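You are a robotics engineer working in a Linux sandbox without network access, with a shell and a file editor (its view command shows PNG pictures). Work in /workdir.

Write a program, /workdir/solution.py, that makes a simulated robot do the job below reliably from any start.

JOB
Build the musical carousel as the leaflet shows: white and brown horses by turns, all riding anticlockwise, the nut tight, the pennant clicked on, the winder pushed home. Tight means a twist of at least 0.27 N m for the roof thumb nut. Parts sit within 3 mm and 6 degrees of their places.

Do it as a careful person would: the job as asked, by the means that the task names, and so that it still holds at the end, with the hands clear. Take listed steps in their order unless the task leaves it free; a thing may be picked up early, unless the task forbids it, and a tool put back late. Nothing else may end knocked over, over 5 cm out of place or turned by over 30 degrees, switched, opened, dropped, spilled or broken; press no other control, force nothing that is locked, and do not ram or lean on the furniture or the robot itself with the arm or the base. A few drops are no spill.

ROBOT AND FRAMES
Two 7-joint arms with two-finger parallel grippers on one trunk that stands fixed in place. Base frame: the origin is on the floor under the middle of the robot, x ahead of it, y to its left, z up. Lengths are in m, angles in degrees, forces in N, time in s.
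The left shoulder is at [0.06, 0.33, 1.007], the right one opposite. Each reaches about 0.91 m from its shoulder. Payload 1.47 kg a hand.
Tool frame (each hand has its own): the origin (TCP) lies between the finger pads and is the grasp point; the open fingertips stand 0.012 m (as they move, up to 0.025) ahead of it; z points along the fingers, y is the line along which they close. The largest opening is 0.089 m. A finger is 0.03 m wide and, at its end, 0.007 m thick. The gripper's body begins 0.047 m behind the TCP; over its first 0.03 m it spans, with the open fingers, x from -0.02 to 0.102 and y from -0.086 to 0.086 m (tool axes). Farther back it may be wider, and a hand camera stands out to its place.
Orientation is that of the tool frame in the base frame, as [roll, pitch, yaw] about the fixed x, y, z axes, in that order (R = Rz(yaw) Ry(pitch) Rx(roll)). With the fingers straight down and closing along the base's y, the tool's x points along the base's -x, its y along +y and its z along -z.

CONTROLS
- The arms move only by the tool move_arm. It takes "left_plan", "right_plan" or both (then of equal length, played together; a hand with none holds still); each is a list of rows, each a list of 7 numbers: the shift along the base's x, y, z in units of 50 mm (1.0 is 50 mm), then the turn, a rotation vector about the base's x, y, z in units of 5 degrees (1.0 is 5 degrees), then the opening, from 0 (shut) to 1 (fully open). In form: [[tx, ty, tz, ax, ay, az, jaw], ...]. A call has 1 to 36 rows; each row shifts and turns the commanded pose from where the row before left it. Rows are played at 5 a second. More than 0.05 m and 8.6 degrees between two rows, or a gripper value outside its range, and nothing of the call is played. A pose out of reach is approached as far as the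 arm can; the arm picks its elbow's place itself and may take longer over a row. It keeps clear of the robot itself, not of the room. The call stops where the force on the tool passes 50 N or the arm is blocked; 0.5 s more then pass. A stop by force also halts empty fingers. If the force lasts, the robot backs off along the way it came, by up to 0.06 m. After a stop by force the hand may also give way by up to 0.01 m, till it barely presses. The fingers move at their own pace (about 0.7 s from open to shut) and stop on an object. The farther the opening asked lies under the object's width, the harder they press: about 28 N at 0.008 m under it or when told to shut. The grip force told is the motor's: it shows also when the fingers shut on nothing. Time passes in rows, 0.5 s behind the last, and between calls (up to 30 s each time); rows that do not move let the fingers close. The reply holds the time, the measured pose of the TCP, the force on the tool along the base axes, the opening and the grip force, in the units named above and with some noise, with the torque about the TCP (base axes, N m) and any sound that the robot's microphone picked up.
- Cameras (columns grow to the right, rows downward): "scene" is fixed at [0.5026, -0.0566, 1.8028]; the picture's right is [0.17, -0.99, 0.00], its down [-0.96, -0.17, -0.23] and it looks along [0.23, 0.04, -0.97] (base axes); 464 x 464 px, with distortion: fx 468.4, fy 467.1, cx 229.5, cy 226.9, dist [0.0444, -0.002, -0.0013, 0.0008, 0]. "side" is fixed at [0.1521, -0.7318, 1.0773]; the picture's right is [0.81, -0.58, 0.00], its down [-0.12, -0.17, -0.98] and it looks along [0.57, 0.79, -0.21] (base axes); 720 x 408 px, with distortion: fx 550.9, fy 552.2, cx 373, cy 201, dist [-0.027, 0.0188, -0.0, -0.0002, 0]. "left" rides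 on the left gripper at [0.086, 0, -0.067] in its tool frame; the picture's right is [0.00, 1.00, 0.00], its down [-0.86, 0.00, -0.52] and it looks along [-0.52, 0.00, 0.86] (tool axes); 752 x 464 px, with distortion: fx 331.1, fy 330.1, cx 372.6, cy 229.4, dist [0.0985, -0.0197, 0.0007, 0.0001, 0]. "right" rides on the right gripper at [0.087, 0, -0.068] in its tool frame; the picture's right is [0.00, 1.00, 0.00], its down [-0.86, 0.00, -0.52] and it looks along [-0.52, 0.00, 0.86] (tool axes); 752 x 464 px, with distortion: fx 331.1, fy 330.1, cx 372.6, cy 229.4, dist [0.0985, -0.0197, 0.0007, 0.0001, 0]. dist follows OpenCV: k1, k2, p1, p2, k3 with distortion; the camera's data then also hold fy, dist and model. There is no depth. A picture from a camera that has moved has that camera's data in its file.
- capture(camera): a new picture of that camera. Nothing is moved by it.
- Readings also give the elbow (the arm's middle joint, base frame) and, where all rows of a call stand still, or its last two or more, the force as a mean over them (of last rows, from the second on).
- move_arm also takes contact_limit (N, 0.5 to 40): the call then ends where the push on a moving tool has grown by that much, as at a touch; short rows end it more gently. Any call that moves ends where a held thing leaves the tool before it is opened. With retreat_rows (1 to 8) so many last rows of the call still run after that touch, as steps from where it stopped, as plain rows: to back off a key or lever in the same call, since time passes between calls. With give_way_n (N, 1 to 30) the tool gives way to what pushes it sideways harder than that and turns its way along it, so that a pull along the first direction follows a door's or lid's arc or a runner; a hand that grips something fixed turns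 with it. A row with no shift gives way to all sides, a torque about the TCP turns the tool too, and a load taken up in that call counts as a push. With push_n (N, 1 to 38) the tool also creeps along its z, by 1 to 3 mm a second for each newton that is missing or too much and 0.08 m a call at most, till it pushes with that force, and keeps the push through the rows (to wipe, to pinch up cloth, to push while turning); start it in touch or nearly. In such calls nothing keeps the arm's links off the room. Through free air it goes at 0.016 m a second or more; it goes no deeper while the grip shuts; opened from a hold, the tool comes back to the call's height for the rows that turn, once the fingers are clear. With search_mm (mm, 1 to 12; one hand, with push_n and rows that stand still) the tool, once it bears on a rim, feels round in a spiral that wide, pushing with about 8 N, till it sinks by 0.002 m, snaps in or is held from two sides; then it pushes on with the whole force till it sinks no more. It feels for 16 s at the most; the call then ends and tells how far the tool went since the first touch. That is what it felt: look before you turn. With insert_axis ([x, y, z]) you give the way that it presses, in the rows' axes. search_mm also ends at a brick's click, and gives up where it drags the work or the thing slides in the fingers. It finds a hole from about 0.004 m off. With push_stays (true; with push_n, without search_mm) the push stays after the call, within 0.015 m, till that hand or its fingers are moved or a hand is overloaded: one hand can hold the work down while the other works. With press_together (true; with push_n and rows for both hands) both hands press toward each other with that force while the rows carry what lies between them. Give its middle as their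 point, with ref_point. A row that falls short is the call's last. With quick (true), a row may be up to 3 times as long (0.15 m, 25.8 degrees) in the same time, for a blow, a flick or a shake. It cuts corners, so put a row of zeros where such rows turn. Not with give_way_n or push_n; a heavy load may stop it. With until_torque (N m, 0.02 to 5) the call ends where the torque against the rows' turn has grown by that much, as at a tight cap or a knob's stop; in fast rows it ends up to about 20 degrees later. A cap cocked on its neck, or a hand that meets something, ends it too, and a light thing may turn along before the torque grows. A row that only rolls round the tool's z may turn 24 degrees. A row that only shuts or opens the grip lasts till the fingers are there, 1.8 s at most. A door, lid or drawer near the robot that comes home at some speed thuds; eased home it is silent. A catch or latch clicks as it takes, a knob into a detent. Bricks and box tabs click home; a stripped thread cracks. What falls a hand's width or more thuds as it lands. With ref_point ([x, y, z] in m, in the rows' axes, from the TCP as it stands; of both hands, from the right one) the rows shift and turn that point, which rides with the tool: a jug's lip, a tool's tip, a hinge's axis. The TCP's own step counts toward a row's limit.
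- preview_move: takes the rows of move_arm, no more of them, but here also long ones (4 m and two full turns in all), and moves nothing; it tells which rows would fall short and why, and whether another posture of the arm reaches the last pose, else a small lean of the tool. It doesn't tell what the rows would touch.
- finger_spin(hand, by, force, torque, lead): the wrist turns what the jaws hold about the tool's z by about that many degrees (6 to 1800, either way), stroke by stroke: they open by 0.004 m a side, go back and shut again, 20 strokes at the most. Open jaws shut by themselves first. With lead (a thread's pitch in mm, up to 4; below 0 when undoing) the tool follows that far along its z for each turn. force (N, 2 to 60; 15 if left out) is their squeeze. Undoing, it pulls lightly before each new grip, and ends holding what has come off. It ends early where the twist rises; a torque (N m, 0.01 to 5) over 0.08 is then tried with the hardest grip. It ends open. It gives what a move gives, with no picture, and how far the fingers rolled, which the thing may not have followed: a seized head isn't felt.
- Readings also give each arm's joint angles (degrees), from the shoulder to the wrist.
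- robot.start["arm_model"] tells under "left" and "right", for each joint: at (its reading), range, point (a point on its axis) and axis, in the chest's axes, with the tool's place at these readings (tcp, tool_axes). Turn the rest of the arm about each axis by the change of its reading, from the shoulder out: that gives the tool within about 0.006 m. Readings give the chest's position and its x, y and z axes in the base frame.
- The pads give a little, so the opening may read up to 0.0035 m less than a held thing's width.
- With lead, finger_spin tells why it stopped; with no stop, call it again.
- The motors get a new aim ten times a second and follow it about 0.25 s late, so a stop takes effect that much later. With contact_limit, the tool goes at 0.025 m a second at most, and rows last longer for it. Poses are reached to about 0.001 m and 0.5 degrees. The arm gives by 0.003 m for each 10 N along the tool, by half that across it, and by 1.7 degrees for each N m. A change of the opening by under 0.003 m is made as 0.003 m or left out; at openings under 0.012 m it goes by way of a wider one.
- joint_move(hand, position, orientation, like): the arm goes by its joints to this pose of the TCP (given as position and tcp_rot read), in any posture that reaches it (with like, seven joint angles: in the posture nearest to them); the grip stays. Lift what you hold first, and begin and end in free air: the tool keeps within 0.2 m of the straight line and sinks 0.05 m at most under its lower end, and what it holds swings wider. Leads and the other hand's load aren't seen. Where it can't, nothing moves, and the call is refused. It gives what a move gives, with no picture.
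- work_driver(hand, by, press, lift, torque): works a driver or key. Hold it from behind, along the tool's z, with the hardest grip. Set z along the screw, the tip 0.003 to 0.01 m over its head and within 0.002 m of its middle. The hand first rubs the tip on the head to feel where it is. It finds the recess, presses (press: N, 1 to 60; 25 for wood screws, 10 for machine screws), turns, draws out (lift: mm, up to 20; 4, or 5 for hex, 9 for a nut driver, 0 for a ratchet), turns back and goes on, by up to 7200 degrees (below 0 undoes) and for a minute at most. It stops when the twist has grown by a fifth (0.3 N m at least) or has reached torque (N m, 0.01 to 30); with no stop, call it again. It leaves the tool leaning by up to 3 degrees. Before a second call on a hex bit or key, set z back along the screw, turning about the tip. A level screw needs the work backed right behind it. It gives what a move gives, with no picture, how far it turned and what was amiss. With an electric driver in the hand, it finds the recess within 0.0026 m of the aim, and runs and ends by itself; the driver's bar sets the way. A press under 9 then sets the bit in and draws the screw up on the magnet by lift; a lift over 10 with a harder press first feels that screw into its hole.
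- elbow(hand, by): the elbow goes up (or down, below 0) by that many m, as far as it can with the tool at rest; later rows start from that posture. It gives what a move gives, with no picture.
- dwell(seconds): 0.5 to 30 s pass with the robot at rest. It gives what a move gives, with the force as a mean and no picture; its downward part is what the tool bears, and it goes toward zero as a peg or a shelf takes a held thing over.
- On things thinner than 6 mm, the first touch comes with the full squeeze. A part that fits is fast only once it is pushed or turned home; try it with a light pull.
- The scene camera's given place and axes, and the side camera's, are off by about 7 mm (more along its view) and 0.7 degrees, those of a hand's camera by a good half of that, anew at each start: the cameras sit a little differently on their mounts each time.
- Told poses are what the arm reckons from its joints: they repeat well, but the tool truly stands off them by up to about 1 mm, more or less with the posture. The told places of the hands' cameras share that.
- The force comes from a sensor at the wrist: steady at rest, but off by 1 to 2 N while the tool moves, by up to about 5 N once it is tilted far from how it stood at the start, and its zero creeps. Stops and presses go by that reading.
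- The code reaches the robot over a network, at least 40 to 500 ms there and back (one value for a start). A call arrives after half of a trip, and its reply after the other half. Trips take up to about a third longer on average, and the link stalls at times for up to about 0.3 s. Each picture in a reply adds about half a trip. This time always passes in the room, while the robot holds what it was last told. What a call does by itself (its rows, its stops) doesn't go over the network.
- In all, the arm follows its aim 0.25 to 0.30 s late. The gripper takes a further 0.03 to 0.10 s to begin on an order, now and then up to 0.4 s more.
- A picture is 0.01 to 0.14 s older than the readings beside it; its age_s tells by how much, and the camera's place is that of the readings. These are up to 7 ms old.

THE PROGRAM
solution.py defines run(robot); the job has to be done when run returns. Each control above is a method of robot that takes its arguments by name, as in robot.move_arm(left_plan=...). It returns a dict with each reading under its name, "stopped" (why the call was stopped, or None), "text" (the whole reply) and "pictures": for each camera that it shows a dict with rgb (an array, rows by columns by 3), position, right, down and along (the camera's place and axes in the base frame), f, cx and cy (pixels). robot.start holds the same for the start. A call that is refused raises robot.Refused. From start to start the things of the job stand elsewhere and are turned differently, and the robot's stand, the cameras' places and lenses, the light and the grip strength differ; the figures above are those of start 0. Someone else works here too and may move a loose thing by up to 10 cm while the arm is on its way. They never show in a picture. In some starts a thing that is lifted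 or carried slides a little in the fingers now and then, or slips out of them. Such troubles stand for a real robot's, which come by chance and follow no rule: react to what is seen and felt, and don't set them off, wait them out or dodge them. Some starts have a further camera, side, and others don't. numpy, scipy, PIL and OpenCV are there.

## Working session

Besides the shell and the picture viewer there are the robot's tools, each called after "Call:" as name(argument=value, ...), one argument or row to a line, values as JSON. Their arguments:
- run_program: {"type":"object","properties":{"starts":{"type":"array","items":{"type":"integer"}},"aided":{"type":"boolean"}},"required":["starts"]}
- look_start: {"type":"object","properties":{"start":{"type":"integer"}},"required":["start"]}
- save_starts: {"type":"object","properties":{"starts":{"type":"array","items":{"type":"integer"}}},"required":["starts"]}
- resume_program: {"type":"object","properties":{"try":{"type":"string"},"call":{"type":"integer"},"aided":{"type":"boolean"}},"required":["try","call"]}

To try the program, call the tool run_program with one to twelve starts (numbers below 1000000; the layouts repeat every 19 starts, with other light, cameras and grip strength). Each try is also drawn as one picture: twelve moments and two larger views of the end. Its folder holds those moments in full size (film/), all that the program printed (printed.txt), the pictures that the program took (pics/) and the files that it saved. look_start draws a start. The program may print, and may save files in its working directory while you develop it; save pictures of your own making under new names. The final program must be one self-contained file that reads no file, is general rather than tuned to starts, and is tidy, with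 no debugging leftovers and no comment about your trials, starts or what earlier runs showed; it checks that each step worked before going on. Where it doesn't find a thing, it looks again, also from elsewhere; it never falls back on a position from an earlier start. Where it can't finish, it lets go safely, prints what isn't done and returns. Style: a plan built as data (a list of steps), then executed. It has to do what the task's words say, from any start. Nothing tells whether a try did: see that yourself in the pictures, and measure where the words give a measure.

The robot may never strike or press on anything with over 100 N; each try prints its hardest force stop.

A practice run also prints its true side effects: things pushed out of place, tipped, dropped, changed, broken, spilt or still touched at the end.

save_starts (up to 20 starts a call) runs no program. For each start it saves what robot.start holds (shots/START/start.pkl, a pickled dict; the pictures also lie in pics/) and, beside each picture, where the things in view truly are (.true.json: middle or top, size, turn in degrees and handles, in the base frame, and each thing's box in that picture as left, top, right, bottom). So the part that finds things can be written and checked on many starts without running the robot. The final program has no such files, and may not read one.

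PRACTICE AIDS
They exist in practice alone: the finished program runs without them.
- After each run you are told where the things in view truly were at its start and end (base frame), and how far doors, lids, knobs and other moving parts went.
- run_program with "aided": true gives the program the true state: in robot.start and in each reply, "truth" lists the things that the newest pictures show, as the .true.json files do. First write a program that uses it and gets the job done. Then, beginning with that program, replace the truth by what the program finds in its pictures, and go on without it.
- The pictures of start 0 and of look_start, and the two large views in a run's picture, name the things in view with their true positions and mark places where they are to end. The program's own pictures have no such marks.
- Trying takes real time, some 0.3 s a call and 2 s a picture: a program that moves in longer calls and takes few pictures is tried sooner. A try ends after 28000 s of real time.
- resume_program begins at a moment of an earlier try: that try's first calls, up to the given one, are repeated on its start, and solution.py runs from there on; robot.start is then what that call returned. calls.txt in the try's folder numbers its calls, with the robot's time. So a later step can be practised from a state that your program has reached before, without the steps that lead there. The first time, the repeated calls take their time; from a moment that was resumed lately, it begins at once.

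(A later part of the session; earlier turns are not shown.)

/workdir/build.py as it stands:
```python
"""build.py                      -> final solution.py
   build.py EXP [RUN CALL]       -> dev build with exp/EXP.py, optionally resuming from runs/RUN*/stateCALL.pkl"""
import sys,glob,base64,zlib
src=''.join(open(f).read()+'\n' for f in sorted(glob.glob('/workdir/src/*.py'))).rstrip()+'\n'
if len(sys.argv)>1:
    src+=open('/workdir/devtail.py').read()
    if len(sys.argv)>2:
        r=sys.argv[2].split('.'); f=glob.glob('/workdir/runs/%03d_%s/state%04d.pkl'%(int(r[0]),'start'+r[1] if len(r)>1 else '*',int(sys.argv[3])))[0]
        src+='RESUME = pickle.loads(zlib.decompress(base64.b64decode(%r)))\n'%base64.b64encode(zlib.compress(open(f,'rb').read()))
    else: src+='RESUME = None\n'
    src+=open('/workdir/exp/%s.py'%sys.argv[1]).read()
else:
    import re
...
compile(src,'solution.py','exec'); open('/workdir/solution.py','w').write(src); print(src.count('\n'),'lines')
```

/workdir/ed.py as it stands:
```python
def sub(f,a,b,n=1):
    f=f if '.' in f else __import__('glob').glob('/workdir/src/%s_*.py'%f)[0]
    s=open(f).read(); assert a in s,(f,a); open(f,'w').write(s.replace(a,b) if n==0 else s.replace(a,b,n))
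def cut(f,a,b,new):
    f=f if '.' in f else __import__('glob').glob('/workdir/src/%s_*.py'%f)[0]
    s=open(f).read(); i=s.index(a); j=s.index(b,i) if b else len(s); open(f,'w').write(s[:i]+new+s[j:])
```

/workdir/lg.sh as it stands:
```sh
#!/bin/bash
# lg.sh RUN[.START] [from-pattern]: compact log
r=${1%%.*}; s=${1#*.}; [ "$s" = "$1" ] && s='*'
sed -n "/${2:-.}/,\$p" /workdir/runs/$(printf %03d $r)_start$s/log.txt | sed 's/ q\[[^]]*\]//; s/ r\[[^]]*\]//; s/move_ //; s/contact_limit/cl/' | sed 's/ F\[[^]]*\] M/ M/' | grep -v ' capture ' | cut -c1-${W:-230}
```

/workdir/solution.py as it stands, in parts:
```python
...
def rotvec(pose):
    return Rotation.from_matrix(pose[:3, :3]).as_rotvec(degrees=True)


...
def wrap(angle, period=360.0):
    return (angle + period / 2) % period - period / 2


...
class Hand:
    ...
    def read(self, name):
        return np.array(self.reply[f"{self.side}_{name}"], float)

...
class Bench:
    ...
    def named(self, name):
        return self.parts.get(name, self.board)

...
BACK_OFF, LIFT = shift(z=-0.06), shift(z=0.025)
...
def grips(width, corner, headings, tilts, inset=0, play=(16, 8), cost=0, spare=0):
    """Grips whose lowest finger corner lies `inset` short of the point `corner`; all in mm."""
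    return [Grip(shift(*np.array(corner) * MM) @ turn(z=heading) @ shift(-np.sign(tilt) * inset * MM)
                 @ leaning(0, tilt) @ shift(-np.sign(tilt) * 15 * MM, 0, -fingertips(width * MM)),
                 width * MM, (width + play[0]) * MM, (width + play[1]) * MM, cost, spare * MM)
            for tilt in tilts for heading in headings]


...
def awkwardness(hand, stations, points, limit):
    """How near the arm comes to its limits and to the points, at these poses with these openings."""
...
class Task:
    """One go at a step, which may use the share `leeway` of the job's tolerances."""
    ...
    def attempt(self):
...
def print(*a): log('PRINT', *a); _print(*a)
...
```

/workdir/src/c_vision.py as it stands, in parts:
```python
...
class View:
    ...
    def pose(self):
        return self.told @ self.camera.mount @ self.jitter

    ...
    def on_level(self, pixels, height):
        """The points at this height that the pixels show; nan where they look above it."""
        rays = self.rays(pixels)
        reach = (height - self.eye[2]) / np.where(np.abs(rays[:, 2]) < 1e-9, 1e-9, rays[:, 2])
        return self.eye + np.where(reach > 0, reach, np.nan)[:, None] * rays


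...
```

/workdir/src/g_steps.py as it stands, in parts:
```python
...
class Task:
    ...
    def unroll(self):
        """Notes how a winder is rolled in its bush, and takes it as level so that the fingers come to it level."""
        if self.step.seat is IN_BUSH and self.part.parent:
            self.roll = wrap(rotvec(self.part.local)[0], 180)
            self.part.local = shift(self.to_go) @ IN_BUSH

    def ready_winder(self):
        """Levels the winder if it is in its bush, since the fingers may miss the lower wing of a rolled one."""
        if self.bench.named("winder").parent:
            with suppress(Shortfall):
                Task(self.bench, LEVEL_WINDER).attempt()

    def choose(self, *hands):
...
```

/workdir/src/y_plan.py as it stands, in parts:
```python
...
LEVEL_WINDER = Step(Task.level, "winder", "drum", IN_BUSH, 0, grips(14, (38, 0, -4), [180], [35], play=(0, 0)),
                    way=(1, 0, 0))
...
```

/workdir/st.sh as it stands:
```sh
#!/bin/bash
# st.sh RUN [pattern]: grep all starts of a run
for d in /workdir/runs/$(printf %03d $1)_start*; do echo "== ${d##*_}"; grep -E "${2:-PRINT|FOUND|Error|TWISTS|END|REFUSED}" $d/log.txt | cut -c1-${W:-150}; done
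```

```bash
cd /workdir; python - <<'E'
from ed import *
sub('g','self.roll = wrap(rotvec(self.part.local)[0], 180)','self.roll = max(self.roll, wrap(rotvec(self.part.local)[0], 180), key=abs)')
sub('g','''        if self.bench.named("winder").parent:
            with suppress(Shortfall):
                Task(self.bench, LEVEL_WINDER).attempt()
''','''        for _ in range(3 if self.bench.named("winder").parent else 0):
            with suppress(Shortfall):
                return Task(self.bench, LEVEL_WINDER).attempt()
''')
E
cat > lint.py <<'E'
import ast,symtable,builtins,re,collections
s=open('/workdir/solution.py').read(); top=symtable.symtable(s,'s','exec'); tree=ast.parse(s)
glob={x.get_name() for x in top.get_symbols() if x.is_assigned() or x.is_imported() or x.is_namespace()}|set(dir(builtins))
def walk(t):
    for x in t.get_symbols():
        if x.is_global() and x.is_referenced() and x.get_name() not in glob: print('undefined',x.get_name(),t.get_name())
    for c in t.get_children(): walk(c)
walk(top)
for f in ast.walk(tree):
    if isinstance(f,ast.FunctionDef):
        ld={n.id for n in ast.walk(f) if isinstance(n,ast.Name) and isinstance(n.ctx,ast.Load)}
        st={n.id for n in ast.walk(f) if isinstance(n,ast.Name) and isinstance(n.ctx,ast.Store)}|{a.arg for a in f.args.args}
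        if st-ld-{'_','self'}: print('unused',f.name,st-ld-{'_','self'})
c=collections.Counter(re.findall(r'\w+',s))
names=[n.name for n in ast.walk(tree) if isinstance(n,(ast.FunctionDef,ast.ClassDef))]+list(glob-set(dir(builtins)))+[n.attr for n in ast.walk(tree) if isinstance(n,ast.Attribute) and isinstance(n.ctx,ast.Store)]
print('once',[n for n in names if c[n]<2])
for i,l in enumerate(s.split('\n'),1):
    if len(l)>120: print(i,len(l),l.strip()[:150])
E
python build.py; python lint.py
```

```text
2164 lines
undefined start level
unused edges {'eye'}
unused free {'off'}
unused seats {'part'}
once ['on_level', '__str__']
402 122 for coat, colours in (("white", (WHITE, RED)), ("brown", (BROWN, NAVY))) for which in ("first", "second")],
1509 124 costs = np.add.outer([grip.cost + awkwardness(hand, [(take, grip.wide), (take @ BACK_OFF, grip.wide)], points, best)
2099 121 BY_KNOB = [grip for height, tilt, inset in ((73, 20, 8), (72, 30, 4), (70, 40, 0), (71, 50, 0), (76, 20, 8), (76, 35, 2))
2126 136 Step(Task.set_in, "pennant", "drum", shift(z=217.3 * MM), 6.7, grips(12.8, (0, 0, 1.5), range(15, 360, 30), (25, 35, 42), inset=2)),
```

```bash
cd /workdir; sed -n '/    def level/,$p' solution.py | head -20; grep -n -A6 "def on_level" src/*.py; cat build.py
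```

```text
    def level(self):
        """Nudges the winder's wings level with both fingers' slanting ends; wings on end are tipped over first."""
        self.choose(*self.bench.hands)
        self.reach()
        self.bench.watch(self.watcher, self.part.pose[:3, 3])
        if abs(self.roll) > 45:
            aside = shift(*self.goal[:3, 1] * np.sign(self.roll) * 14 * MM)
            self.advance(7 * MM, pace=0.001, contact_limit=2.5)
            self.hand.move(aside @ self.hand.pose, pace=0.001, contact_limit=2.5, pause=1)
            self.hand.move(aside @ start, start, pace=0.002, pause=1)
        self.advance(16 * MM, pace=0.001, contact_limit=2.5, pause=1)
        self.hand.move(shift(z=8 * MM) @ self.hand.pose, pace=0.002)
        self.leave(turns=(5, 30, 30))


# ---------------------------------------------------------------- the plan

def on_spindle(height, seat=None):
    return shift(z=height * MM) if seat is None else seat, SPINDLE_TOP / MM - height

src/c_vision.py:80:    def on_level(self, pixels, height):
src/c_vision.py-81-        """The points at this height that the pixels show; nan where they look above it."""
src/c_vision.py-82-        rays = self.rays(pixels)
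src/c_vision.py-83-        reach = (height - self.eye[2]) / np.where(np.abs(rays[:, 2]) < 1e-9, 1e-9, rays[:, 2])
src/c_vision.py-84-        return self.eye + np.where(reach > 0, reach, np.nan)[:, None] * rays
src/c_vision.py-85-
src/c_vision.py-86-
"""build.py                      -> final solution.py
   build.py EXP [RUN CALL]       -> dev build with exp/EXP.py, optionally resuming from runs/RUN*/stateCALL.pkl"""
import sys,glob,base64,zlib
src=''.join(open(f).read()+'\n' for f in sorted(glob.glob('/workdir/src/*.py'))).rstrip()+'\n'
if len(sys.argv)>1:
    src+=open('/workdir/devtail.py').read()
    if len(sys.argv)>2:
        r=sys.argv[2].split('.'); f=glob.glob('/workdir/runs/%03d_%s/state%04d.pkl'%(int(r[0]),'start'+r[1] if len(r)>1 else '*',int(sys.argv[3])))[0]
        src+='RESUME = pickle.loads(zlib.decompress(base64.b64decode(%r)))\n'%base64.b64encode(zlib.compress(open(f,'rb').read()))
    else: src+='RESUME = None\n'
    src+=open('/workdir/exp/%s.py'%sys.argv[1]).read()
else:
    import re
    src=re.sub(r'if (self.locate\(.*?\)): log\("FOUND".*',r'\1',src)
    src=re.sub(r'(?m)^ *(if len\(found\) > 1: )?(log\(|checkpoint\(|was = part.pose|was, base_was =|start = self.hand.pose$).*\n','',src)
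    src=re.sub(r'; (truth\(|bench.left).*','',src)
compile(src,'solution.py','exec'); open('/workdir/solution.py','w').write(src); print(src.count('\n'),'lines')
```

```bash
cd /workdir; python - <<'E'
from ed import *
sub('build.py','|start = self.hand.pose$','')
cut('c','    def on_level(self','    def ',"@@") if 0 else None
import re
s=open('src/c_vision.py').read(); i=s.index('    def on_level('); j=s.index('\n\n',i)+2; print(repr(s[j:j+40])); open('src/c_vision.py','w').write(s[:i]+s[j:])
sub('b','''("brown", (BROWN, NAVY))) for which''','''("brown", (BROWN, NAVY)))
               for which''')
sub('f','''        costs = np.add.outer([grip.cost + awkwardness(hand, [(take, grip.wide), (take @ BACK_OFF, grip.wide)], points, best)
                              for grip, take in zip(possible, takes)], [cost for cost, _ in seats])
        costs += 2 * max(0, -hand.outward * part.pose[1, 3])
''','''        taking = [grip.cost + awkwardness(hand, [(take, grip.wide), (take @ BACK_OFF, grip.wide)], points, best)
                  for grip, take in zip(possible, takes)]
        costs = np.add.outer(taking, [cost for cost, _ in seats]) + 2 * max(0, -hand.outward * part.pose[1, 3])
''')
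sub('y','''BY_KNOB = [grip for height, tilt, inset in ((73, 20, 8), (72, 30, 4), (70, 40, 0), (71, 50, 0), (76, 20, 8), (76, 35, 2))
''','''BY_KNOB = [grip for height, tilt, inset in ((73, 20, 8), (72, 30, 4), (70, 40, 0), (71, 50, 0),
                                            (76, 20, 8), (76, 35, 2))
''')
sub('y','''6.7, grips(12.8''','''6.7,
         grips(12.8''')
E
python build.py; python lint.py; python build.py full; python lint.py | grep undefined; rm -rf old/src_041; cp -r src old/src_041
```

```text
'\ndef sample(image, pixels):\n    """The i'
2162 lines
unused edges {'eye'}
unused free {'off'}
unused seats {'part'}
once ['__str__']
2292 lines
```

```bash
cd /workdir; sed -n 72,84p src/c_vision.py; sed -n '/    def tighten/,/def click_on/p' solution.py
```

```text
        return ((pixels >= margin) & (pixels < size - 1 - margin)).all(axis=-1)

    def shades(self, rgb):
        red, green, blue = np.moveaxis(np.log(rgb + 4) - self.camera.felt, -1, 0)
        shades = np.stack([green, red - green, np.maximum(blue - green, -1)], axis=-1).astype(np.float32)
        shades[(rgb[..., 0] > 250) & (rgb[..., 1] > 235) & (rgb[..., 2] > 190)] = GLARE
        return shades


def sample(image, pixels):
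    """The image's values at a grid of pixel positions."""
    return cv2.remap(image, pixels.astype(np.float32), None, cv2.INTER_LINEAR,
                     borderMode=cv2.BORDER_REPLICATE)
    def tighten(self):
        """Twists the nut tight, while the other hand holds the drum by its winder."""
        self.ready_winder()
        steady, nut, peaks = Task(self.bench, HOLD_WINDER), self.part, []
        steady.choose(*self.bench.hands)
        steady.grasp()
        self.choose(steady.watcher)
        self.reach()
        for _ in range(24):
            peaks.append(self.wring(nut.pose[:3, 3]))
            self.bench.look(self.hand, self.drum)
            self.hand.circle(nut.pose[:3, 3], nut.pose @ self.grip.tool)
            firm = sum(peak > 2 * SNUG for peak in peaks)
            if firm == 3 or max(peaks) >= AMPLE - 0.03 * (firm == 2):
                break
        steady.let_go()
        self.leave(shifts=CENTRED)
        if max(peaks) < TIGHT:
            raise Shortfall(f"the fingers slip on the nut at {max(peaks):.2f} N m")

    def click_on(self):
```

Call:
run_program(
  starts=[100,101,102,103,104,105,106,107,108,109,110,111],
)

```text
start 100: the program ran to its end; ended at 1459 s after 597 calls; force stops 0; side effects: none; picture: runs/041_start100/film.png
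truly, at the start (base frame, m): carousel drum middle [0.71, -0.002, 0.854], turned -90.0 degrees; music movement middle [0.585, 0.165, 0.762], turned -90.0 degrees; drum cover middle [0.78, 0.28, 0.756], turned -90.0 degrees; carousel platform middle [0.62, 0.283, 0.758], turned -90.0 degrees; white carousel horse middle [0.581, -0.137, 0.797], turned -90.0 degrees; brown carousel horse middle [0.581, -0.227, 0.797], turned -90.0 degrees; white carousel horse middle [0.581, -0.317, 0.797], turned -90.0 degrees; brown carousel horse middle [0.646, -0.182, 0.797], turned -90.0 degrees; mirror column middle [0.645, -0.285, 0.792], turned -90.0 degrees; carousel roof middle [0.77, -0.275, 0.769], turned -90.0 degrees; carousel winder middle [0.66, 0.164, 0.764], turned -90.0 degrees; roof thumb nut middle [0.58, 0.09, 0.761], turned -90.0 degrees; carousel pennant middle [0.58, -0.047, 0.768], turned -90.0 degrees; carousel project board middle [0.71, 0.0, 0.751], turned -90.0 degrees
truly, at the end (base frame, m): carousel drum middle [0.714, 0.004, 0.854], turned -92.0 degrees; music movement middle [0.713, -0.024, 0.774], turned -93.0 degrees; drum cover middle [0.714, 0.005, 0.796], turned -92.0 degrees; carousel platform middle [0.714, 0.005, 0.813], turned -92.0 degrees; white carousel horse middle [0.714, -0.038, 0.856], turned -4.0 degrees; brown carousel horse middle [0.671, 0.005, 0.856], turned -91.0 degrees; white carousel horse middle [0.714, 0.05, 0.856], turned -179.0 degrees; brown carousel horse middle [0.759, 0.003, 0.856], turned 88.0 degrees; mirror column middle [0.714, 0.005, 0.865], turned -94.0 degrees; carousel roof middle [0.714, 0.005, 0.928], turned -92.0 degrees; carousel winder middle [0.711, -0.068, 0.773], turned -92.0 degrees; roof thumb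 nut middle [0.714, 0.005, 0.961], turned -84.0 degrees; carousel pennant middle [0.714, -0.002, 0.985], turned -92.0 degrees
The carousel is built.

start 101: the program ran to its end; ended at 1415 s after 620 calls; force stops 0; side effects: none; picture: runs/041_start101/film.png
truly, at the start (base frame, m): carousel drum middle [0.71, -0.002, 0.854], turned -90.0 degrees; music movement middle [0.585, 0.165, 0.762], turned -90.0 degrees; drum cover middle [0.78, 0.28, 0.756], turned -90.0 degrees; carousel platform middle [0.62, 0.283, 0.758], turned -90.0 degrees; white carousel horse middle [0.581, -0.137, 0.797], turned -90.0 degrees; brown carousel horse middle [0.581, -0.227, 0.797], turned -90.0 degrees; white carousel horse middle [0.581, -0.317, 0.797], turned -90.0 degrees; brown carousel horse middle [0.646, -0.182, 0.797], turned -90.0 degrees; mirror column middle [0.645, -0.285, 0.792], turned -90.0 degrees; carousel roof middle [0.77, -0.275, 0.769], turned -90.0 degrees; carousel winder middle [0.66, 0.164, 0.764], turned -90.0 degrees; roof thumb nut middle [0.58, 0.09, 0.761], turned -90.0 degrees; carousel pennant middle [0.58, -0.047, 0.768], turned -90.0 degrees
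truly, at the end (base frame, m): carousel drum middle [0.712, 0.003, 0.854], turned -90.0 degrees; music movement middle [0.713, -0.025, 0.774], turned -90.0 degrees; drum cover middle [0.712, 0.004, 0.796], turned -91.0 degrees; carousel platform middle [0.712, 0.005, 0.813], turned -90.0 degrees; white carousel horse middle [0.715, -0.04, 0.856], turned -2.0 degrees; brown carousel horse middle [0.755, 0.005, 0.856], turned 89.0 degrees; white carousel horse middle [0.71, 0.049, 0.856], turned -177.0 degrees; brown carousel horse middle [0.666, 0.003, 0.856], turned -90.0 degrees; mirror column middle [0.713, 0.004, 0.865], turned -91.0 degrees; carousel roof middle [0.712, 0.004, 0.928], turned -90.0 degrees; carousel winder middle [0.712, -0.069, 0.773], turned -90.0 degrees; roof thumb nut middle [0.712, 0.004, 0.961], turned -80.0 degrees; carousel pennant middle [0.712, -0.002, 0.985], turned -91.0 degrees
The carousel is built.

start 102: the program ran to its end; ended at 1666 s after 782 calls; force stops 0; side effects: none; picture: runs/041_start102/film.png
truly, at the start (base frame, m): carousel drum middle [0.71, -0.002, 0.854], turned -90.0 degrees; music movement middle [0.585, 0.165, 0.762], turned -90.0 degrees; drum cover middle [0.78, 0.28, 0.756], turned -90.0 degrees; carousel platform middle [0.62, 0.283, 0.758], turned -90.0 degrees; white carousel horse middle [0.581, -0.137, 0.797], turned -90.0 degrees; brown carousel horse middle [0.581, -0.227, 0.797], turned -90.0 degrees; white carousel horse middle [0.581, -0.317, 0.797], turned -90.0 degrees; brown carousel horse middle [0.646, -0.182, 0.797], turned -90.0 degrees; mirror column middle [0.645, -0.285, 0.792], turned -90.0 degrees; carousel roof middle [0.77, -0.275, 0.769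], turned -90.0 degrees; carousel winder middle [0.66, 0.164, 0.764], turned -90.0 degrees; roof thumb nut middle [0.58, 0.09, 0.761], turned -90.0 degrees; carousel pennant middle [0.58, -0.047, 0.768], turned -90.0 degrees; carousel project board middle [0.71, 0.0, 0.751], turned -90.0 degrees
truly, at the end (base frame, m): carousel drum middle [0.715, 0.018, 0.854], turned -87.0 degrees; music movement middle [0.716, -0.01, 0.774], turned -88.0 degrees; drum cover middle [0.715, 0.019, 0.796], turned -91.0 degrees; carousel platform middle [0.715, 0.019, 0.813], turned -88.0 degrees; white carousel horse middle [0.717, -0.023, 0.856], turned 0.0 degrees; brown carousel horse middle [0.67, 0.018, 0.856], turned -87.0 degrees; white carousel horse middle [0.711, 0.064, 0.856], turned -176.0 degrees; brown carousel horse middle [0.76, 0.024, 0.856], turned 90.0 degrees; mirror column middle [0.715, 0.02, 0.865], turned -92.0 degrees; carousel roof middle [0.715, 0.019, 0.928], turned -88.0 degrees; carousel winder middle [0.718, -0.054, 0.773], turned -87.0 degrees; roof thumb nut middle [0.715, 0.019, 0.961], turned -83.0 degrees; carousel pennant middle [0.715, 0.013, 0.985], turned -88.0 degrees
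Once more, since the winder doesn't find its way in.
Once more, since the roof slipped out of the fingers.
The carousel is built.

start 103: the program ran to its end; ended at 1521 s after 642 calls; force stops 0; side effects: none; picture: runs/041_start103/film.png
truly, at the start (base frame, m): carousel drum middle [0.712, -0.008, 0.854], turned -90.0 degrees; music movement middle [0.587, 0.158, 0.762], turned -90.0 degrees; drum cover middle [0.781, 0.274, 0.756], turned -90.0 degrees; carousel platform middle [0.621, 0.276, 0.758], turned -90.0 degrees; white carousel horse middle [0.584, -0.144, 0.797], turned -90.0 degrees; brown carousel horse middle [0.584, -0.234, 0.797], turned -90.0 degrees; white carousel horse middle [0.584, -0.324, 0.797], turned -90.0 degrees; brown carousel horse middle [0.649, -0.189, 0.797], turned -90.0 degrees; mirror column middle [0.648, -0.292, 0.792], turned -90.0 degrees; carousel roof middle [0.773, -0.281, 0.769], turned -90.0 degrees; carousel winder middle [0.662, 0.158, 0.764], turned -90.0 degrees; roof thumb nut middle [0.582, 0.083, 0.761], turned -90.0 degrees; carousel pennant middle [0.582, -0.053, 0.768], turned -90.0 degrees
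truly, at the end (base frame, m): carousel drum middle [0.716, -0.003, 0.854], turned -90.0 degrees; music movement middle [0.716, -0.031, 0.774], turned -91.0 degrees; drum cover middle [0.715, -0.001, 0.796], turned -91.0 degrees; carousel platform middle [0.716, -0.002, 0.813], turned -90.0 degrees; white carousel horse middle [0.718, -0.047, 0.856], turned -3.0 degrees; brown carousel horse middle [0.671, -0.002, 0.856], turned -91.0 degrees; white carousel horse middle [0.714, 0.044, 0.856], turned -177.0 degrees; brown carousel horse middle [0.762, 0.0, 0.856], turned 89.0 degrees; mirror column middle [0.715, -0.001, 0.865], turned -88.0 degrees; carousel roof middle [0.715, -0.001, 0.928], turned -91.0 degrees; carousel winder middle [0.715, -0.075, 0.773], turned -90.0 degrees; roof thumb nut middle [0.716, -0.001, 0.961], turned -82.0 degrees; carousel pennant middle [0.716, -0.008, 0.985], turned -89.0 degrees
The carousel is built.

start 104: the program ran to its end; ended at 1491 s after 666 calls; force stops 0; side effects: none; picture: runs/041_start104/film.png
truly, at the start (base frame, m): carousel drum middle [0.706, -0.008, 0.854], turned -92.0 degrees; music movement middle [0.587, 0.162, 0.762], turned -92.0 degrees; drum cover middle [0.785, 0.271, 0.756], turned -92.0 degrees; carousel platform middle [0.625, 0.279, 0.758], turned -92.0 degrees; white carousel horse middle [0.574, -0.14, 0.797], turned -92.0 degrees; brown carousel horse middle [0.571, -0.23, 0.797], turned -92.0 degrees; white carousel horse middle [0.568, -0.32, 0.797], turned -92.0 degrees; brown carousel horse middle [0.637, -0.187, 0.797], turned -92.0 degrees; mirror column middle [0.633, -0.289, 0.792], turned -92.0 degrees; carousel roof middle [0.758, -0.283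, 0.769], turned -92.0 degrees; carousel winder middle [0.662, 0.159, 0.764], turned -92.0 degrees; roof thumb nut middle [0.579, 0.087, 0.761], turned -92.0 degrees; carousel pennant middle [0.575, -0.049, 0.768], turned -92.0 degrees
truly, at the end (base frame, m): carousel drum middle [0.709, -0.006, 0.854], turned -94.0 degrees; music movement middle [0.708, -0.034, 0.774], turned -94.0 degrees; drum cover middle [0.709, -0.005, 0.796], turned -94.0 degrees; carousel platform middle [0.709, -0.004, 0.813], turned -3.0 degrees; white carousel horse middle [0.709, -0.048, 0.856], turned -5.0 degrees; brown carousel horse middle [0.754, -0.005, 0.856], turned 86.0 degrees; white carousel horse middle [0.71, 0.041, 0.856], turned 179.0 degrees; brown carousel horse middle [0.664, -0.004, 0.856], turned -96.0 degrees; mirror column middle [0.71, -0.004, 0.865], turned -94.0 degrees; carousel roof middle [0.71, -0.004, 0.928], turned -94.0 degrees; carousel winder middle [0.704, -0.078, 0.773], turned -94.0 degrees; roof thumb nut middle [0.709, -0.004, 0.961], turned -85.0 degrees; carousel pennant middle [0.709, -0.011, 0.985], turned -95.0 degrees
Once more, since the fingers didn't get hold of the platform.
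The carousel is built.

start 105: the program ran to its end; ended at 1454 s after 702 calls; force stops 0; side effects: none; picture: runs/041_start105/film.png
truly, at the start (base frame, m): carousel drum middle [0.708, 0.017, 0.854], turned -90.0 degrees; music movement middle [0.581, 0.182, 0.762], turned -90.0 degrees; drum cover middle [0.775, 0.299, 0.756], turned -90.0 degrees; carousel platform middle [0.615, 0.301, 0.758], turned -90.0 degrees; white carousel horse middle [0.58, -0.12, 0.797], turned -90.0 degrees; brown carousel horse middle [0.581, -0.21, 0.797], turned -90.0 degrees; white carousel horse middle [0.582, -0.3, 0.797], turned -90.0 degrees; brown carousel horse middle [0.646, -0.164, 0.797], turned -90.0 degrees; mirror column middle [0.645, -0.267, 0.792], turned -90.0 degrees; carousel roof middle [0.77, -0.256, 0.769], turned -90.0 degrees; carousel winder middle [0.656, 0.183, 0.764], turned -90.0 degrees; roof thumb nut middle [0.577, 0.107, 0.761], turned -90.0 degrees; carousel pennant middle [0.578, -0.029, 0.768], turned -90.0 degrees
truly, at the end (base frame, m): carousel drum middle [0.71, 0.019, 0.854], turned -90.0 degrees; music movement middle [0.711, -0.009, 0.774], turned -90.0 degrees; drum cover middle [0.71, 0.021, 0.796], turned -90.0 degrees; carousel platform middle [0.71, 0.021, 0.813], turned -89.0 degrees; white carousel horse middle [0.713, -0.024, 0.856], turned -1.0 degrees; brown carousel horse middle [0.756, 0.024, 0.856], turned 90.0 degrees; white carousel horse middle [0.707, 0.066, 0.856], turned -180.0 degrees; brown carousel horse middle [0.663, 0.019, 0.856], turned -89.0 degrees; mirror column middle [0.71, 0.021, 0.865], turned -90.0 degrees; carousel roof middle [0.71, 0.021, 0.928], turned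 -90.0 degrees; carousel winder middle [0.71, -0.053, 0.773], turned -90.0 degrees; roof thumb nut middle [0.71, 0.021, 0.961], turned -79.0 degrees; carousel pennant middle [0.71, 0.014, 0.985], turned -90.0 degrees
Once more, since the fingers didn't get hold of the roof.
Once more, since the roof slipped out of the fingers.
The carousel is built.

start 106: the program ran to its end; ended at 1268 s after 619 calls; force stops 0; side effects: none; picture: runs/041_start106/film.png
truly, at the start (base frame, m): carousel drum middle [0.71, -0.002, 0.854], turned -90.0 degrees; music movement middle [0.585, 0.165, 0.762], turned -90.0 degrees; drum cover middle [0.78, 0.28, 0.756], turned -90.0 degrees; carousel platform middle [0.62, 0.283, 0.758], turned -90.0 degrees; white carousel horse middle [0.581, -0.137, 0.797], turned -90.0 degrees; brown carousel horse middle [0.581, -0.227, 0.797], turned -90.0 degrees; white carousel horse middle [0.581, -0.317, 0.797], turned -90.0 degrees; brown carousel horse middle [0.646, -0.182, 0.797], turned -90.0 degrees; mirror column middle [0.645, -0.285, 0.792], turned -90.0 degrees; carousel roof middle [0.77, -0.275, 0.769], turned -90.0 degrees; carousel winder middle [0.66, 0.164, 0.764], turned -90.0 degrees; roof thumb nut middle [0.58, 0.09, 0.761], turned -90.0 degrees; carousel pennant middle [0.58, -0.047, 0.768], turned -90.0 degrees
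truly, at the end (base frame, m): carousel drum middle [0.713, 0.0, 0.854], turned -91.0 degrees; music movement middle [0.712, -0.028, 0.774], turned -92.0 degrees; drum cover middle [0.713, 0.001, 0.796], turned -91.0 degrees; carousel platform middle [0.712, 0.001, 0.813], turned -90.0 degrees; white carousel horse middle [0.711, -0.042, 0.856], turned -1.0 degrees; brown carousel horse middle [0.665, 0.001, 0.856], turned -90.0 degrees; white carousel horse middle [0.71, 0.046, 0.856], turned -179.0 degrees; brown carousel horse middle [0.758, 0.004, 0.856], turned 89.0 degrees; mirror column middle [0.713, 0.001, 0.865], turned -91.0 degrees; carousel roof middle [0.713, 0.001, 0.928], turned -91.0 degrees; carousel winder middle [0.711, -0.072, 0.773], turned -91.0 degrees; roof thumb nut middle [0.713, 0.001, 0.961], turned -82.0 degrees; carousel pennant middle [0.713, -0.005, 0.985], turned -90.0 degrees
The carousel is built.

start 107: the program ran to its end; ended at 786 s after 233 calls; force stops 0; side effects: none; picture: runs/041_start107/film.png
truly, at the start (base frame, m): carousel drum middle [0.709, 0.016, 0.854], turned -90.0 degrees; music movement middle [0.584, 0.183, 0.762], turned -90.0 degrees; drum cover middle [0.779, 0.298, 0.756], turned -90.0 degrees; carousel platform middle [0.619, 0.301, 0.758], turned -90.0 degrees; white carousel horse middle [0.581, -0.12, 0.797], turned -90.0 degrees; brown carousel horse middle [0.581, -0.21, 0.797], turned -90.0 degrees; white carousel horse middle [0.581, -0.3, 0.797], turned -90.0 degrees; brown carousel horse middle [0.646, -0.164, 0.797], turned -90.0 degrees; mirror column middle [0.645, -0.267, 0.792], turned -90.0 degrees; carousel roof middle [0.77, -0.257, 0.769], turned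 -90.0 degrees; carousel winder middle [0.659, 0.182, 0.764], turned -90.0 degrees; roof thumb nut middle [0.579, 0.108, 0.761], turned -90.0 degrees; carousel pennant middle [0.579, -0.029, 0.768], turned -90.0 degrees; carousel project board middle [0.709, 0.018, 0.751], turned -90.0 degrees
truly, at the end (base frame, m): carousel drum middle [0.709, 0.016, 0.854], turned -90.0 degrees; music movement middle [0.602, -0.099, 0.762], turned -154.0 degrees; drum cover middle [0.779, 0.298, 0.756], turned -90.0 degrees; carousel platform middle [0.619, 0.301, 0.758], turned -90.0 degrees; white carousel horse middle [0.581, -0.12, 0.797], turned -90.0 degrees; brown carousel horse middle [0.581, -0.21, 0.797], turned -90.0 degrees; white carousel horse middle [0.581, -0.3, 0.797], turned -90.0 degrees; brown carousel horse middle [0.646, -0.164, 0.797], turned -90.0 degrees; mirror column middle [0.645, -0.267, 0.792], turned -90.0 degrees; carousel roof middle [0.77, -0.257, 0.769], turned -90.0 degrees; carousel winder middle [0.659, 0.182, 0.764], turned -90.0 degrees; roof thumb nut middle [0.579, 0.108, 0.761], turned -90.0 degrees; carousel pennant middle [0.579, -0.029, 0.768], turned -90.0 degrees
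Once more, since the movement slipped out of the fingers.
Once more, since no hand can take the movement as it lies.
Once more, since no hand can take the movement as it lies.
Once more, since no hand can take the movement as it lies.
Once more, since no hand can take the movement as it lies.
Once more, since no hand can take the movement as it lies.
Stopped, since no hand can take the movement as it lies.
Not done: set in the movement, push home the winder, set in the cover, set in the platform, mount the first brown horse, mount the second brown horse, mount the first white horse, mount the second white horse, straighten the first brown horse, straighten the second brown horse, straighten the first white horse, straighten the second white horse, set in the column, set in the roof, screw on the nut, tighten the nut, set in the pennant, click on the pennant, push home the winder, level the winder.

start 108: the program ran to its end; ended at 1198 s after 599 calls; force stops 0; side effects: none; picture: runs/041_start108/film.png
truly, at the start (base frame, m): carousel drum middle [0.71, -0.002, 0.854], turned -90.0 degrees; music movement middle [0.585, 0.165, 0.762], turned -90.0 degrees; drum cover middle [0.78, 0.28, 0.756], turned -90.0 degrees; carousel platform middle [0.62, 0.283, 0.758], turned -90.0 degrees; white carousel horse middle [0.581, -0.137, 0.797], turned -90.0 degrees; brown carousel horse middle [0.581, -0.227, 0.797], turned -90.0 degrees; white carousel horse middle [0.581, -0.317, 0.797], turned -90.0 degrees; brown carousel horse middle [0.646, -0.182, 0.797], turned -90.0 degrees; mirror column middle [0.645, -0.285, 0.792], turned -90.0 degrees; carousel roof middle [0.77, -0.275, 0.769], turned -90.0 degrees; carousel winder middle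 [0.66, 0.164, 0.764], turned -90.0 degrees; roof thumb nut middle [0.58, 0.09, 0.761], turned -90.0 degrees; carousel pennant middle [0.58, -0.047, 0.768], turned -90.0 degrees; carousel project board middle [0.71, 0.0, 0.751], turned -90.0 degrees
truly, at the end (base frame, m): carousel drum middle [0.713, -0.001, 0.854], turned -92.0 degrees; music movement middle [0.713, -0.029, 0.774], turned -92.0 degrees; drum cover middle [0.714, 0.0, 0.796], turned -92.0 degrees; carousel platform middle [0.714, 0.0, 0.813], turned -93.0 degrees; white carousel horse middle [0.714, -0.044, 0.856], turned -3.0 degrees; brown carousel horse middle [0.759, -0.002, 0.856], turned 87.0 degrees; white carousel horse middle [0.714, 0.045, 0.856], turned 179.0 degrees; brown carousel horse middle [0.668, 0.001, 0.856], turned -93.0 degrees; mirror column middle [0.714, 0.0, 0.865], turned -92.0 degrees; carousel roof middle [0.713, 0.0, 0.928], turned -92.0 degrees; carousel winder middle [0.711, -0.073, 0.773], turned -92.0 degrees; roof thumb nut middle [0.713, 0.0, 0.961], turned -82.0 degrees; carousel pennant middle [0.713, -0.006, 0.985], turned -93.0 degrees
The carousel is built.

start 109: the program ran to its end; ended at 1451 s after 727 calls; force stops 0; side effects: none; picture: runs/041_start109/film.png
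truly, at the start (base frame, m): carousel drum middle [0.71, 0.014, 0.854], turned -91.0 degrees; music movement middle [0.588, 0.183, 0.762], turned -91.0 degrees; drum cover middle [0.785, 0.294, 0.756], turned -91.0 degrees; carousel platform middle [0.625, 0.3, 0.758], turned -91.0 degrees; white carousel horse middle [0.579, -0.12, 0.797], turned -91.0 degrees; brown carousel horse middle [0.577, -0.21, 0.797], turned -91.0 degrees; white carousel horse middle [0.575, -0.3, 0.797], turned -91.0 degrees; brown carousel horse middle [0.643, -0.166, 0.797], turned -91.0 degrees; mirror column middle [0.64, -0.268, 0.792], turned -91.0 degrees; carousel roof middle [0.765, -0.261, 0.769], turned -91.0 degrees; carousel winder middle [0.663, 0.181, 0.764], turned -91.0 degrees; roof thumb nut middle [0.582, 0.108, 0.761], turned -91.0 degrees; carousel pennant middle [0.579, -0.029, 0.768], turned -91.0 degrees; carousel project board middle [0.71, 0.015, 0.751], turned -91.0 degrees
truly, at the end (base frame, m): carousel drum middle [0.715, 0.017, 0.854], turned -94.0 degrees; music movement middle [0.714, -0.011, 0.774], turned -94.0 degrees; drum cover middle [0.715, 0.019, 0.796], turned -94.0 degrees; carousel platform middle [0.716, 0.018, 0.813], turned -94.0 degrees; white carousel horse middle [0.715, -0.027, 0.856], turned -5.0 degrees; brown carousel horse middle [0.672, 0.019, 0.856], turned -96.0 degrees; white carousel horse middle [0.717, 0.063, 0.856], turned 177.0 degrees; brown carousel horse middle [0.761, 0.018, 0.856], turned 84.0 degrees; mirror column middle [0.716, 0.018, 0.865], turned -94.0 degrees; carousel roof middle [0.716, 0.018, 0.928], turned -93.0 degrees; carousel winder middle [0.71, -0.055, 0.773], turned -94.0 degrees; roof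 thumb nut middle [0.715, 0.019, 0.961], turned -101.0 degrees; carousel pennant middle [0.715, 0.012, 0.985], turned -96.0 degrees
Once more, since the second brown horse sits 1.2 mm and 4.6 degrees off.
Once more, since the roof slipped out of the fingers.
The carousel is built.

start 110: the program ran to its end; ended at 1369 s after 588 calls; force stops 0; side effects: none; picture: runs/041_start110/film.png
truly, at the start (base frame, m): carousel drum middle [0.705, -0.013, 0.854], turned -92.0 degrees; music movement middle [0.585, 0.157, 0.762], turned -92.0 degrees; drum cover middle [0.783, 0.266, 0.756], turned -92.0 degrees; carousel platform middle [0.624, 0.274, 0.758], turned -92.0 degrees; white carousel horse middle [0.572, -0.145, 0.797], turned -92.0 degrees; brown carousel horse middle [0.57, -0.235, 0.797], turned -92.0 degrees; white carousel horse middle [0.567, -0.325, 0.797], turned -92.0 degrees; brown carousel horse middle [0.636, -0.192, 0.797], turned -92.0 degrees; mirror column middle [0.631, -0.294, 0.792], turned -92.0 degrees; carousel roof middle [0.757, -0.288, 0.769], turned -92.0 degrees; carousel winder middle [0.66, 0.154, 0.764], turned -92.0 degrees; roof thumb nut middle [0.578, 0.082, 0.761], turned -92.0 degrees; carousel pennant middle [0.574, -0.054, 0.768], turned -92.0 degrees
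truly, at the end (base frame, m): carousel drum middle [0.709, -0.011, 0.854], turned -93.0 degrees; music movement middle [0.708, -0.04, 0.774], turned -93.0 degrees; drum cover middle [0.709, -0.01, 0.796], turned -92.0 degrees; carousel platform middle [0.709, -0.01, 0.813], turned -92.0 degrees; white carousel horse middle [0.708, -0.055, 0.856], turned -4.0 degrees; brown carousel horse middle [0.663, -0.01, 0.856], turned -92.0 degrees; white carousel horse middle [0.708, 0.035, 0.856], turned -179.0 degrees; brown carousel horse middle [0.753, -0.01, 0.856], turned 88.0 degrees; mirror column middle [0.709, -0.01, 0.865], turned -93.0 degrees; carousel roof middle [0.709, -0.01, 0.928], turned -93.0 degrees; carousel winder middle [0.705, -0.083, 0.773], turned -93.0 degrees; roof thumb nut middle [0.709, -0.01, 0.961], turned -84.0 degrees; carousel pennant middle [0.709, -0.017, 0.985], turned -92.0 degrees
The carousel is built.

start 111: the program ran to its end; ended at 1240 s after 605 calls; force stops 0; side effects: none; picture: runs/041_start111/film.png
truly, at the start (base frame, m): carousel drum middle [0.714, 0.016, 0.854], turned -90.0 degrees; music movement middle [0.59, 0.183, 0.762], turned -90.0 degrees; drum cover middle [0.785, 0.297, 0.756], turned -90.0 degrees; carousel platform middle [0.625, 0.301, 0.758], turned -90.0 degrees; white carousel horse middle [0.586, -0.12, 0.797], turned -90.0 degrees; brown carousel horse middle [0.586, -0.21, 0.797], turned -90.0 degrees; white carousel horse middle [0.585, -0.3, 0.797], turned -90.0 degrees; brown carousel horse middle [0.65, -0.165, 0.797], turned -90.0 degrees; mirror column middle [0.649, -0.268, 0.792], turned -90.0 degrees; carousel roof middle [0.774, -0.258, 0.769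], turned -90.0 degrees; carousel winder middle [0.665, 0.182, 0.764], turned -90.0 degrees; roof thumb nut middle [0.584, 0.108, 0.761], turned -90.0 degrees; carousel pennant middle [0.584, -0.029, 0.768], turned -90.0 degrees; carousel project board middle [0.714, 0.017, 0.751], turned -90.0 degrees
truly, at the end (base frame, m): carousel drum middle [0.719, 0.02, 0.854], turned -92.0 degrees; music movement middle [0.717, -0.008, 0.774], turned -93.0 degrees; drum cover middle [0.719, 0.021, 0.796], turned -93.0 degrees; carousel platform middle [0.719, 0.022, 0.813], turned -92.0 degrees; white carousel horse middle [0.717, -0.023, 0.856], turned -4.0 degrees; brown carousel horse middle [0.674, 0.023, 0.856], turned -94.0 degrees; white carousel horse middle [0.719, 0.065, 0.856], turned -179.0 degrees; brown carousel horse middle [0.765, 0.022, 0.856], turned 86.0 degrees; mirror column middle [0.719, 0.022, 0.865], turned -88.0 degrees; carousel roof middle [0.719, 0.022, 0.928], turned -92.0 degrees; carousel winder middle [0.716, -0.052, 0.773], turned -92.0 degrees; roof thumb nut middle [0.719, 0.021, 0.961], turned -82.0 degrees; carousel pennant middle [0.718, 0.015, 0.985], turned -93.0 degrees
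The carousel is built.
```

```bash
cd /workdir; W=130 ./st.sh 41 TWISTS | tr '\n' ' ' | sed 's/== /\n/g; s/TWISTS//g' | cut -c1-260; echo; W=150 ./lg.sh 41.102 "STEP push home" | grep -v REFIT | sed -E 's/ T\[[^]]*\]//' | sed -n 2,40p
```

```text
start100  [0. 0.19 0.28 0.32 0.37 0.38] 27.8 
start101  [0. 0.16 0.21 0.29 0.26 0.22 0.25 0.19 0.18 0.16 0.14 0.31 0.38] 28.1  [0. 0.29 0.33 0.41] 27.9 
start102  [0. 0.18 0.23 0.27 0.28 0.23 0.16 0.11 0.14 0.16 0.29 0.34 0.36] 28.3  [0. 0.17 0.32 0.39 0.45] 28.0 
start103  [0. 0.18 0.22 0.29 0.24 0.23 0.22 0.15 0.08 0.13 0.13 0.3 0.36] 28.2  [0. 0.18 0.38 0.32 0.36 0.34 0.33 0.32 0.24 0.19 0.18 0.13 0.15] 28.1 
start104  [0. 0.21 0.25 0.33 0.13 0.21 0.18 0.15 0.08 0.04 0.03 0.27 0.29] 27.8  [0. 0.28 0.31 0.38 0.37] 27.6 
start105  [0. 0.22 0.27 0.18 0.16 0.16 0.1 0.14 0.3 0.33 0.35 0.39] 27.9 
start106  [0. 0.18 0.32 0.29 0.23 0.22 0.17 0.13 0.13 0.03 0.23 0.29 0.34] 27.6  [0. 0.28 0.35 0.36 0.44] 27.7 
start107 
start108  [0. 0.16 0.3 0.35 0.39] 28.0 
start109  [0. 0.12 0.16 0.16 0.19 0.25 0.28 0.35 0.32 0.34 0.24 0.17 0.14] 27.6  [0. 0.21 0.2 0.09 0.09 0.02 -0. 0.12 0.14 0.24 0.25 0.16 0.13] 27.9 
start110  [0. 0.21 0.31 0.31 0.42] 28.5 
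start111  [0. 0.21 0.21 0.34 0.39] 28.2 

 #55 l n18 t139 p[499.7 480.3 1030.1] M[-0.21 0.63 0.28] w88.8 g0
 #56 r n19 t145 p[661.5 118.5 837.6] M[0. 0.11 -0.29] w50.0 g0
TAKE winder [-0.05 -0.09 0.00 | 0.26 0.59 yaw 0.94] err [0.70 0.09 0.43 | -0.02 0.04 yaw -0.02] dru 87/29 cov 68/109 pla 62/245 win 71/98 nut 71/101
 #58 r n3 t146 p[660.7 129.1 814.1] F[-0.4 -0.4 -0.2] w44.0 g0
 #59 r n7 {'cl': 4} t148 p[660.7 144.5 782.8] F[-0.6 -0.6 0. ] w44.0 g0
 #60 r n2 t150 p[660.7 143.5 783.1] M[-0.48 -0.35 -0.09] w28.1 g28
 #61 r n4 t151 p[661. 144. 808.1] F[-0.4 0.1 -0.4] w28.1 g28
 #62 r n20 t159 p[709.5 -118.4 792.5] M[-0.12 0.05 -0.33] w28.1 g27
 #63 l n36 t168 p[575.6 -49.4 896.7] F[-0.4 0.5 -0.4] w88.8 g0
 #64 l n3 t169 p[577.5 -64.3 893.3] M[-0.01 0.28 0.18] w88.8 g0
CHECKPOINT 64 lined winder cpu 33
SIGHT [-0.70 -1.47 0.53 | -0.21 3.82 yaw 4.79] base [-0.24 0.24 -0.01 | 0.00 0.00 yaw 0.17] [0.53, 0.77, 0.59, 0.82]
 #67 r n2 t172 p[710.1 -114.8 793.8] F[-0.4 -0.1 -0.2] w28.1 g28
 #68 r n2 t173 p[709.9 -115. 792.5] F[-0.4 -0.1 -0.1] w28.1 g28
 #69 r n5 t175 p[709.3 -111.4 792.6] F[-0.4 -0.1 -0.2] w28.1 g28
AT [17.10 -0.54 -0.28 | 0.24 -0.01 yaw -0.03] [709.69 0.38 749.61 | 0.00 0.00 yaw -89.90]
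 #71 r n5 t177 p[710.1 -109.9 793.1] F[-0.9 -3.4 0.9] w28.1 g28
AT [16.65 -0.25 0.18 | 0.23 -0.12 yaw -0.40] [709.82 1.40 749.61 | 0.00 0.00 yaw -89.63]
 #73 r n4 t179 p[709.5 -115. 791.9] M[-0.38 0.04 -0.06] w28.1 g28
SIGHT [0.76 -0.03 0.20 | -0.18 -0.32 yaw -0.26] base [-0.18 0.13 -0.02 | 0.00 0.00 yaw 0.28] [0.6, 0.8, 0.62, 0.81]
 #76 r n2 t181 p[711.1 -113.5 792.8] F[-0.4 -0.2 -0.2] w28.1 g28
 #77 r n5 t183 p[711.3 -109.9 792.8] F[-0.5 -1.5 0.1] w28.1 g28
AT [17.42 0.11 0.08 | -0.29 -0.02 yaw -0.50] [709.89 1.70 749.59 | 0.00 0.00 yaw -89.24]
 #79 r n5 t185 p[711.6 -107.8 793.8] F[-0.6 -3.6 0.8] w28.1 g28
AT [16.95 -0.52 1.07 | -0.19 -0.03 yaw -1.10] [709.98 3.33 749.59 | 0.00 0.00 yaw -88.68]
 #81 r n4 t187 p[711.1 -112.3 792.6] M[-0.44 0.08 -0.22] w28.1 g28
SIGHT [0.25 -0.02 0.08 | 0.02 0.02 yaw -0.03] base [-0.70 0.26 -0.01 | 0.00 0.00 yaw -0.45] [0.61, 0.8, 0.65, 0.82]
 #84 r n2 t189 p[712.1 -110.4 793.8] F[-0.4 0. -0.3] w28.1 g28
 #85 r n2 t190 p[712.1 -110.5 792. ] F[-0.4 0. -0.2] w28.1 g28
 #86 r n2 t191 p[712. -110.5 792. ] F[-0.5 -0.1 -0.2] w28.1 g28
 #87 r n2 t192 p[712. -110.5 793.1] F[-0.5 -0.2 -0.1] w28.1 g27
 #88 r n5 t194 p[711.8 -107.5 792.8] F[-0.4 -1.8 0. ] w28.1 g28
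AT [17.91 0.01 0.21 | 0.47 -0.07 yaw 0.03] [710.19 4.17 749.58 | 0.00 0.00 yaw -89.13]
 #90 r n5 t196 p[711. -102.3 793. ] F[-1.2 -2.4 1.2] w28.1 g28
AT [15.66 -1.42 0.44 | 0.38 0.04 yaw -0.18] [710.23 7.18 749.59 | 0.00 0.00 yaw -88.78]
 #92 r n5 t198 p[711.7 -100.7 793.2] F[-1.6 -2.5 0.9] w28.1 g28
AT [15.25 -1.87 0.60 | 0.37 -0.06 yaw -0.71] [710.58 8.34 749.59 | 0.00 0.00 yaw -88.25]
 #94 r n4 t200 p[711.7 -108.3 792.9] M[-0.35 0.05 -0.34] w28.1 g28
SIGHT [-0.52 0.20 -0.03 | 0.09 0.87 yaw -0.43] base [-0.42 0.43 -0.02 | 0.00 0.00 yaw 0.32] [0.6, 0.81, 0.63, 0.8]
```

```bash
cd /workdir; W=170 ./lg.sh 41.107 "STEP set in the move" | grep -v 'REFIT' | sed -n 1,14p; grep "FOUND\|LOCATE mov" runs/041_start107/log.txt | head -5; ls runs/041_start107/film | tail -5; cat t25.py; sed -n '/^def gripper_solids/,/^def /p' src/d_arm.py
```

```text
STEP set in the movement right heading 180 tilt 25 [-0.48 0.00 39.04 | -0.00 -155.00 yaw 180.00]
 #26 r n25 t95 p[585.3 159.4 843.9] M[0.4 0.42 -0.24] T[-0.04 0.02 0.01] w52.8 g0
TAKE movement [-0.09 0.06 0.00 | 0.00 0.00 yaw 0.11] err [-0.59 -0.50 0.40 | 0.04 0.01 yaw -0.02] cov 74/122 pla 79/274 mov 58/226 win 75/89 nut 75/104
 #28 r n3 t97 p[583.7 169.2 821.1] F[-0.1 -0.2 -0.2] T[0.04 -0.02 0.01] w52.8 g0
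 #29 r n8 {'cl': 4} t100 p[584.7 183.1 788.7] F[0. 0.2 -0.1] T[-0.02 0.01 0.01] w52.8 g0
 #30 r n2 t101 p[584.3 184.1 788.8] F[0.3 -0.3 -0.1] T[0.05 0.04 0.03] w52.8 g0
 #31 r n2 t103 p[584.5 182.8 788.6] F[0.1 0.1 -0.2] T[-0.01 0.02 0.02] w52.8 g0
 #32 r n2 t104 p[583.2 183.4 790. ] F[0.3 0. -0.3] T[0.02 0.05 0.03] w52.8 g0
 #33 r n2 t105 p[584.3 183.8 789. ] F[0. -0.1 -0.2] T[0.03 0. 0.01] w52.8 g0
 #34 r n2 t107 p[584.3 183.7 788.9] M[0.06 0.02 -0.16] T[0.02 0. 0.01] w38.7 g28
 #35 r n4 t108 p[583.6 183.5 814.5] F[0.2 0.2 -1.1] T[0.03 0.04 0.02] w38.7 g28
 #36 r n19 t114 p[705.3 -13.1 856.8] F[0.3 0.5 0.4] T[-0.07 0.03 0.02] w0.0 g23 STOP stopped in row 14 (right hand): the held thing left the tool; the commanded pose is n
CHECKPOINT 36 trouble cpu 21
PRINT Once more, since the movement slipped out of the fingers.
LOCATE movement 0.72/0
LOCATE movement 0.74/0 0.69/0 0.69/0 0.69/0 0.69/0 0.69/0 0.52/4
FOUND movement [602.25 -98.37 749.81 | 0.00 0.00 yaw -154.60]
07_316s.png
08_401s.png
09_510s.png
10_652s.png
11_786s.png
"""planner-only recovery of parts lying at random: t25.py PART FROM TO"""
from t17 import *
name=sys.argv[1]
for seed in range(int(sys.argv[2]),int(sys.argv[3])):
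    rng=np.random.default_rng(seed); ks=[k for k,st in enumerate(PLAN) if name in st.part and st.part not in [s.part for s in PLAN[:k]]]; i=ks[rng.integers(len(ks))]
    D=load_state('38.74',25).parts['drum'].pose; b=built(*D[:2,3],yaw_of(D),i,'38.74',25); p=b.parts[PLAN[i].part]; home=p.pose[:3,3]
    tree=KDTree(np.concatenate([apply(t.pose,t.surface)[:,:2] for t in b.things[1:] if t is not p]))
    while True:
        lie={'horse':turn(x=90*rng.choice([-1,1])),'column':turn(x=90),'pennant':turn(x=90*rng.choice([-1,1])),'nut':turn(x=rng.choice([0,90,135])),'winder':turn(x=rng.choice([0])),
             'movement':turn(x=rng.choice([0,90,-90]))}.get(name,np.eye(4))
        at=home+rng.uniform(0,1)**2*(D[:3,3]-home)+rng.normal(0,0.045,3); 
        p.pose=shift(at[0],at[1],b.board.pose[2,3])@turn(z=rng.uniform(0,360))@p.resting(lie); p.fallen=True
        if at[0]>0.56 and tree.query(apply(p.pose,p.surface)[:,:2])[0].min()>1*MM: break
    t=time.time(); print(seed,p.name[:8],'(%.0f %.0f dir%.0f t%.0f)'%(*p.middle[:2]/MM,np.degrees(np.arctan2(p.pose[1,2],p.pose[0,2])),tilt_of(p.pose)),*chain(b,PLAN[i]),'%.0fs'%(time.time()-t),sep='|',flush=True)
def gripper_solids(opening_mm):
    """The fingers, their links, the body with the box on its back, the camera and its stalk."""
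    half, tip = opening_mm / 2, fingertips(opening_mm * MM) / MM
    solids = []
    for s in (-1, 1):
        solids += [slabs(((-15, 15), (s * half, s * (half + 7.5)), tip),
                         ((-15, 15), (s * half, s * (half + 16)), tip - 40)),
                   slabs(((-16, 16), (s * half, s * (half + 20)), tip - 38),
                         ((-16, 16), (s * 14, s * (60 + 0.6 * half)), -42),
                         ((-16, 16), (s * 14, s * (60 + 0.6 * half)), -70))]
    return solids + [slabs(((-20, 29), (-53, 53), -47), ((-38, 38), (-48, 48), -155)),
                     slabs(((-40, 40), (-52, 40), -155), ((-40, 40), (-52, 40), -230)),
                     box((-58, -30), (-35, 35), (-122, -84), HIDDEN),
                     upright([(71, -86), (98, -69), (109, -90), (83, -107)], (-14, 14), HIDDEN),
                     upright([(34, -131), (34, -119), (76, -93), (82, -101)], (-6, 6), HIDDEN)]


def underside(pose, opening, load=None):
```

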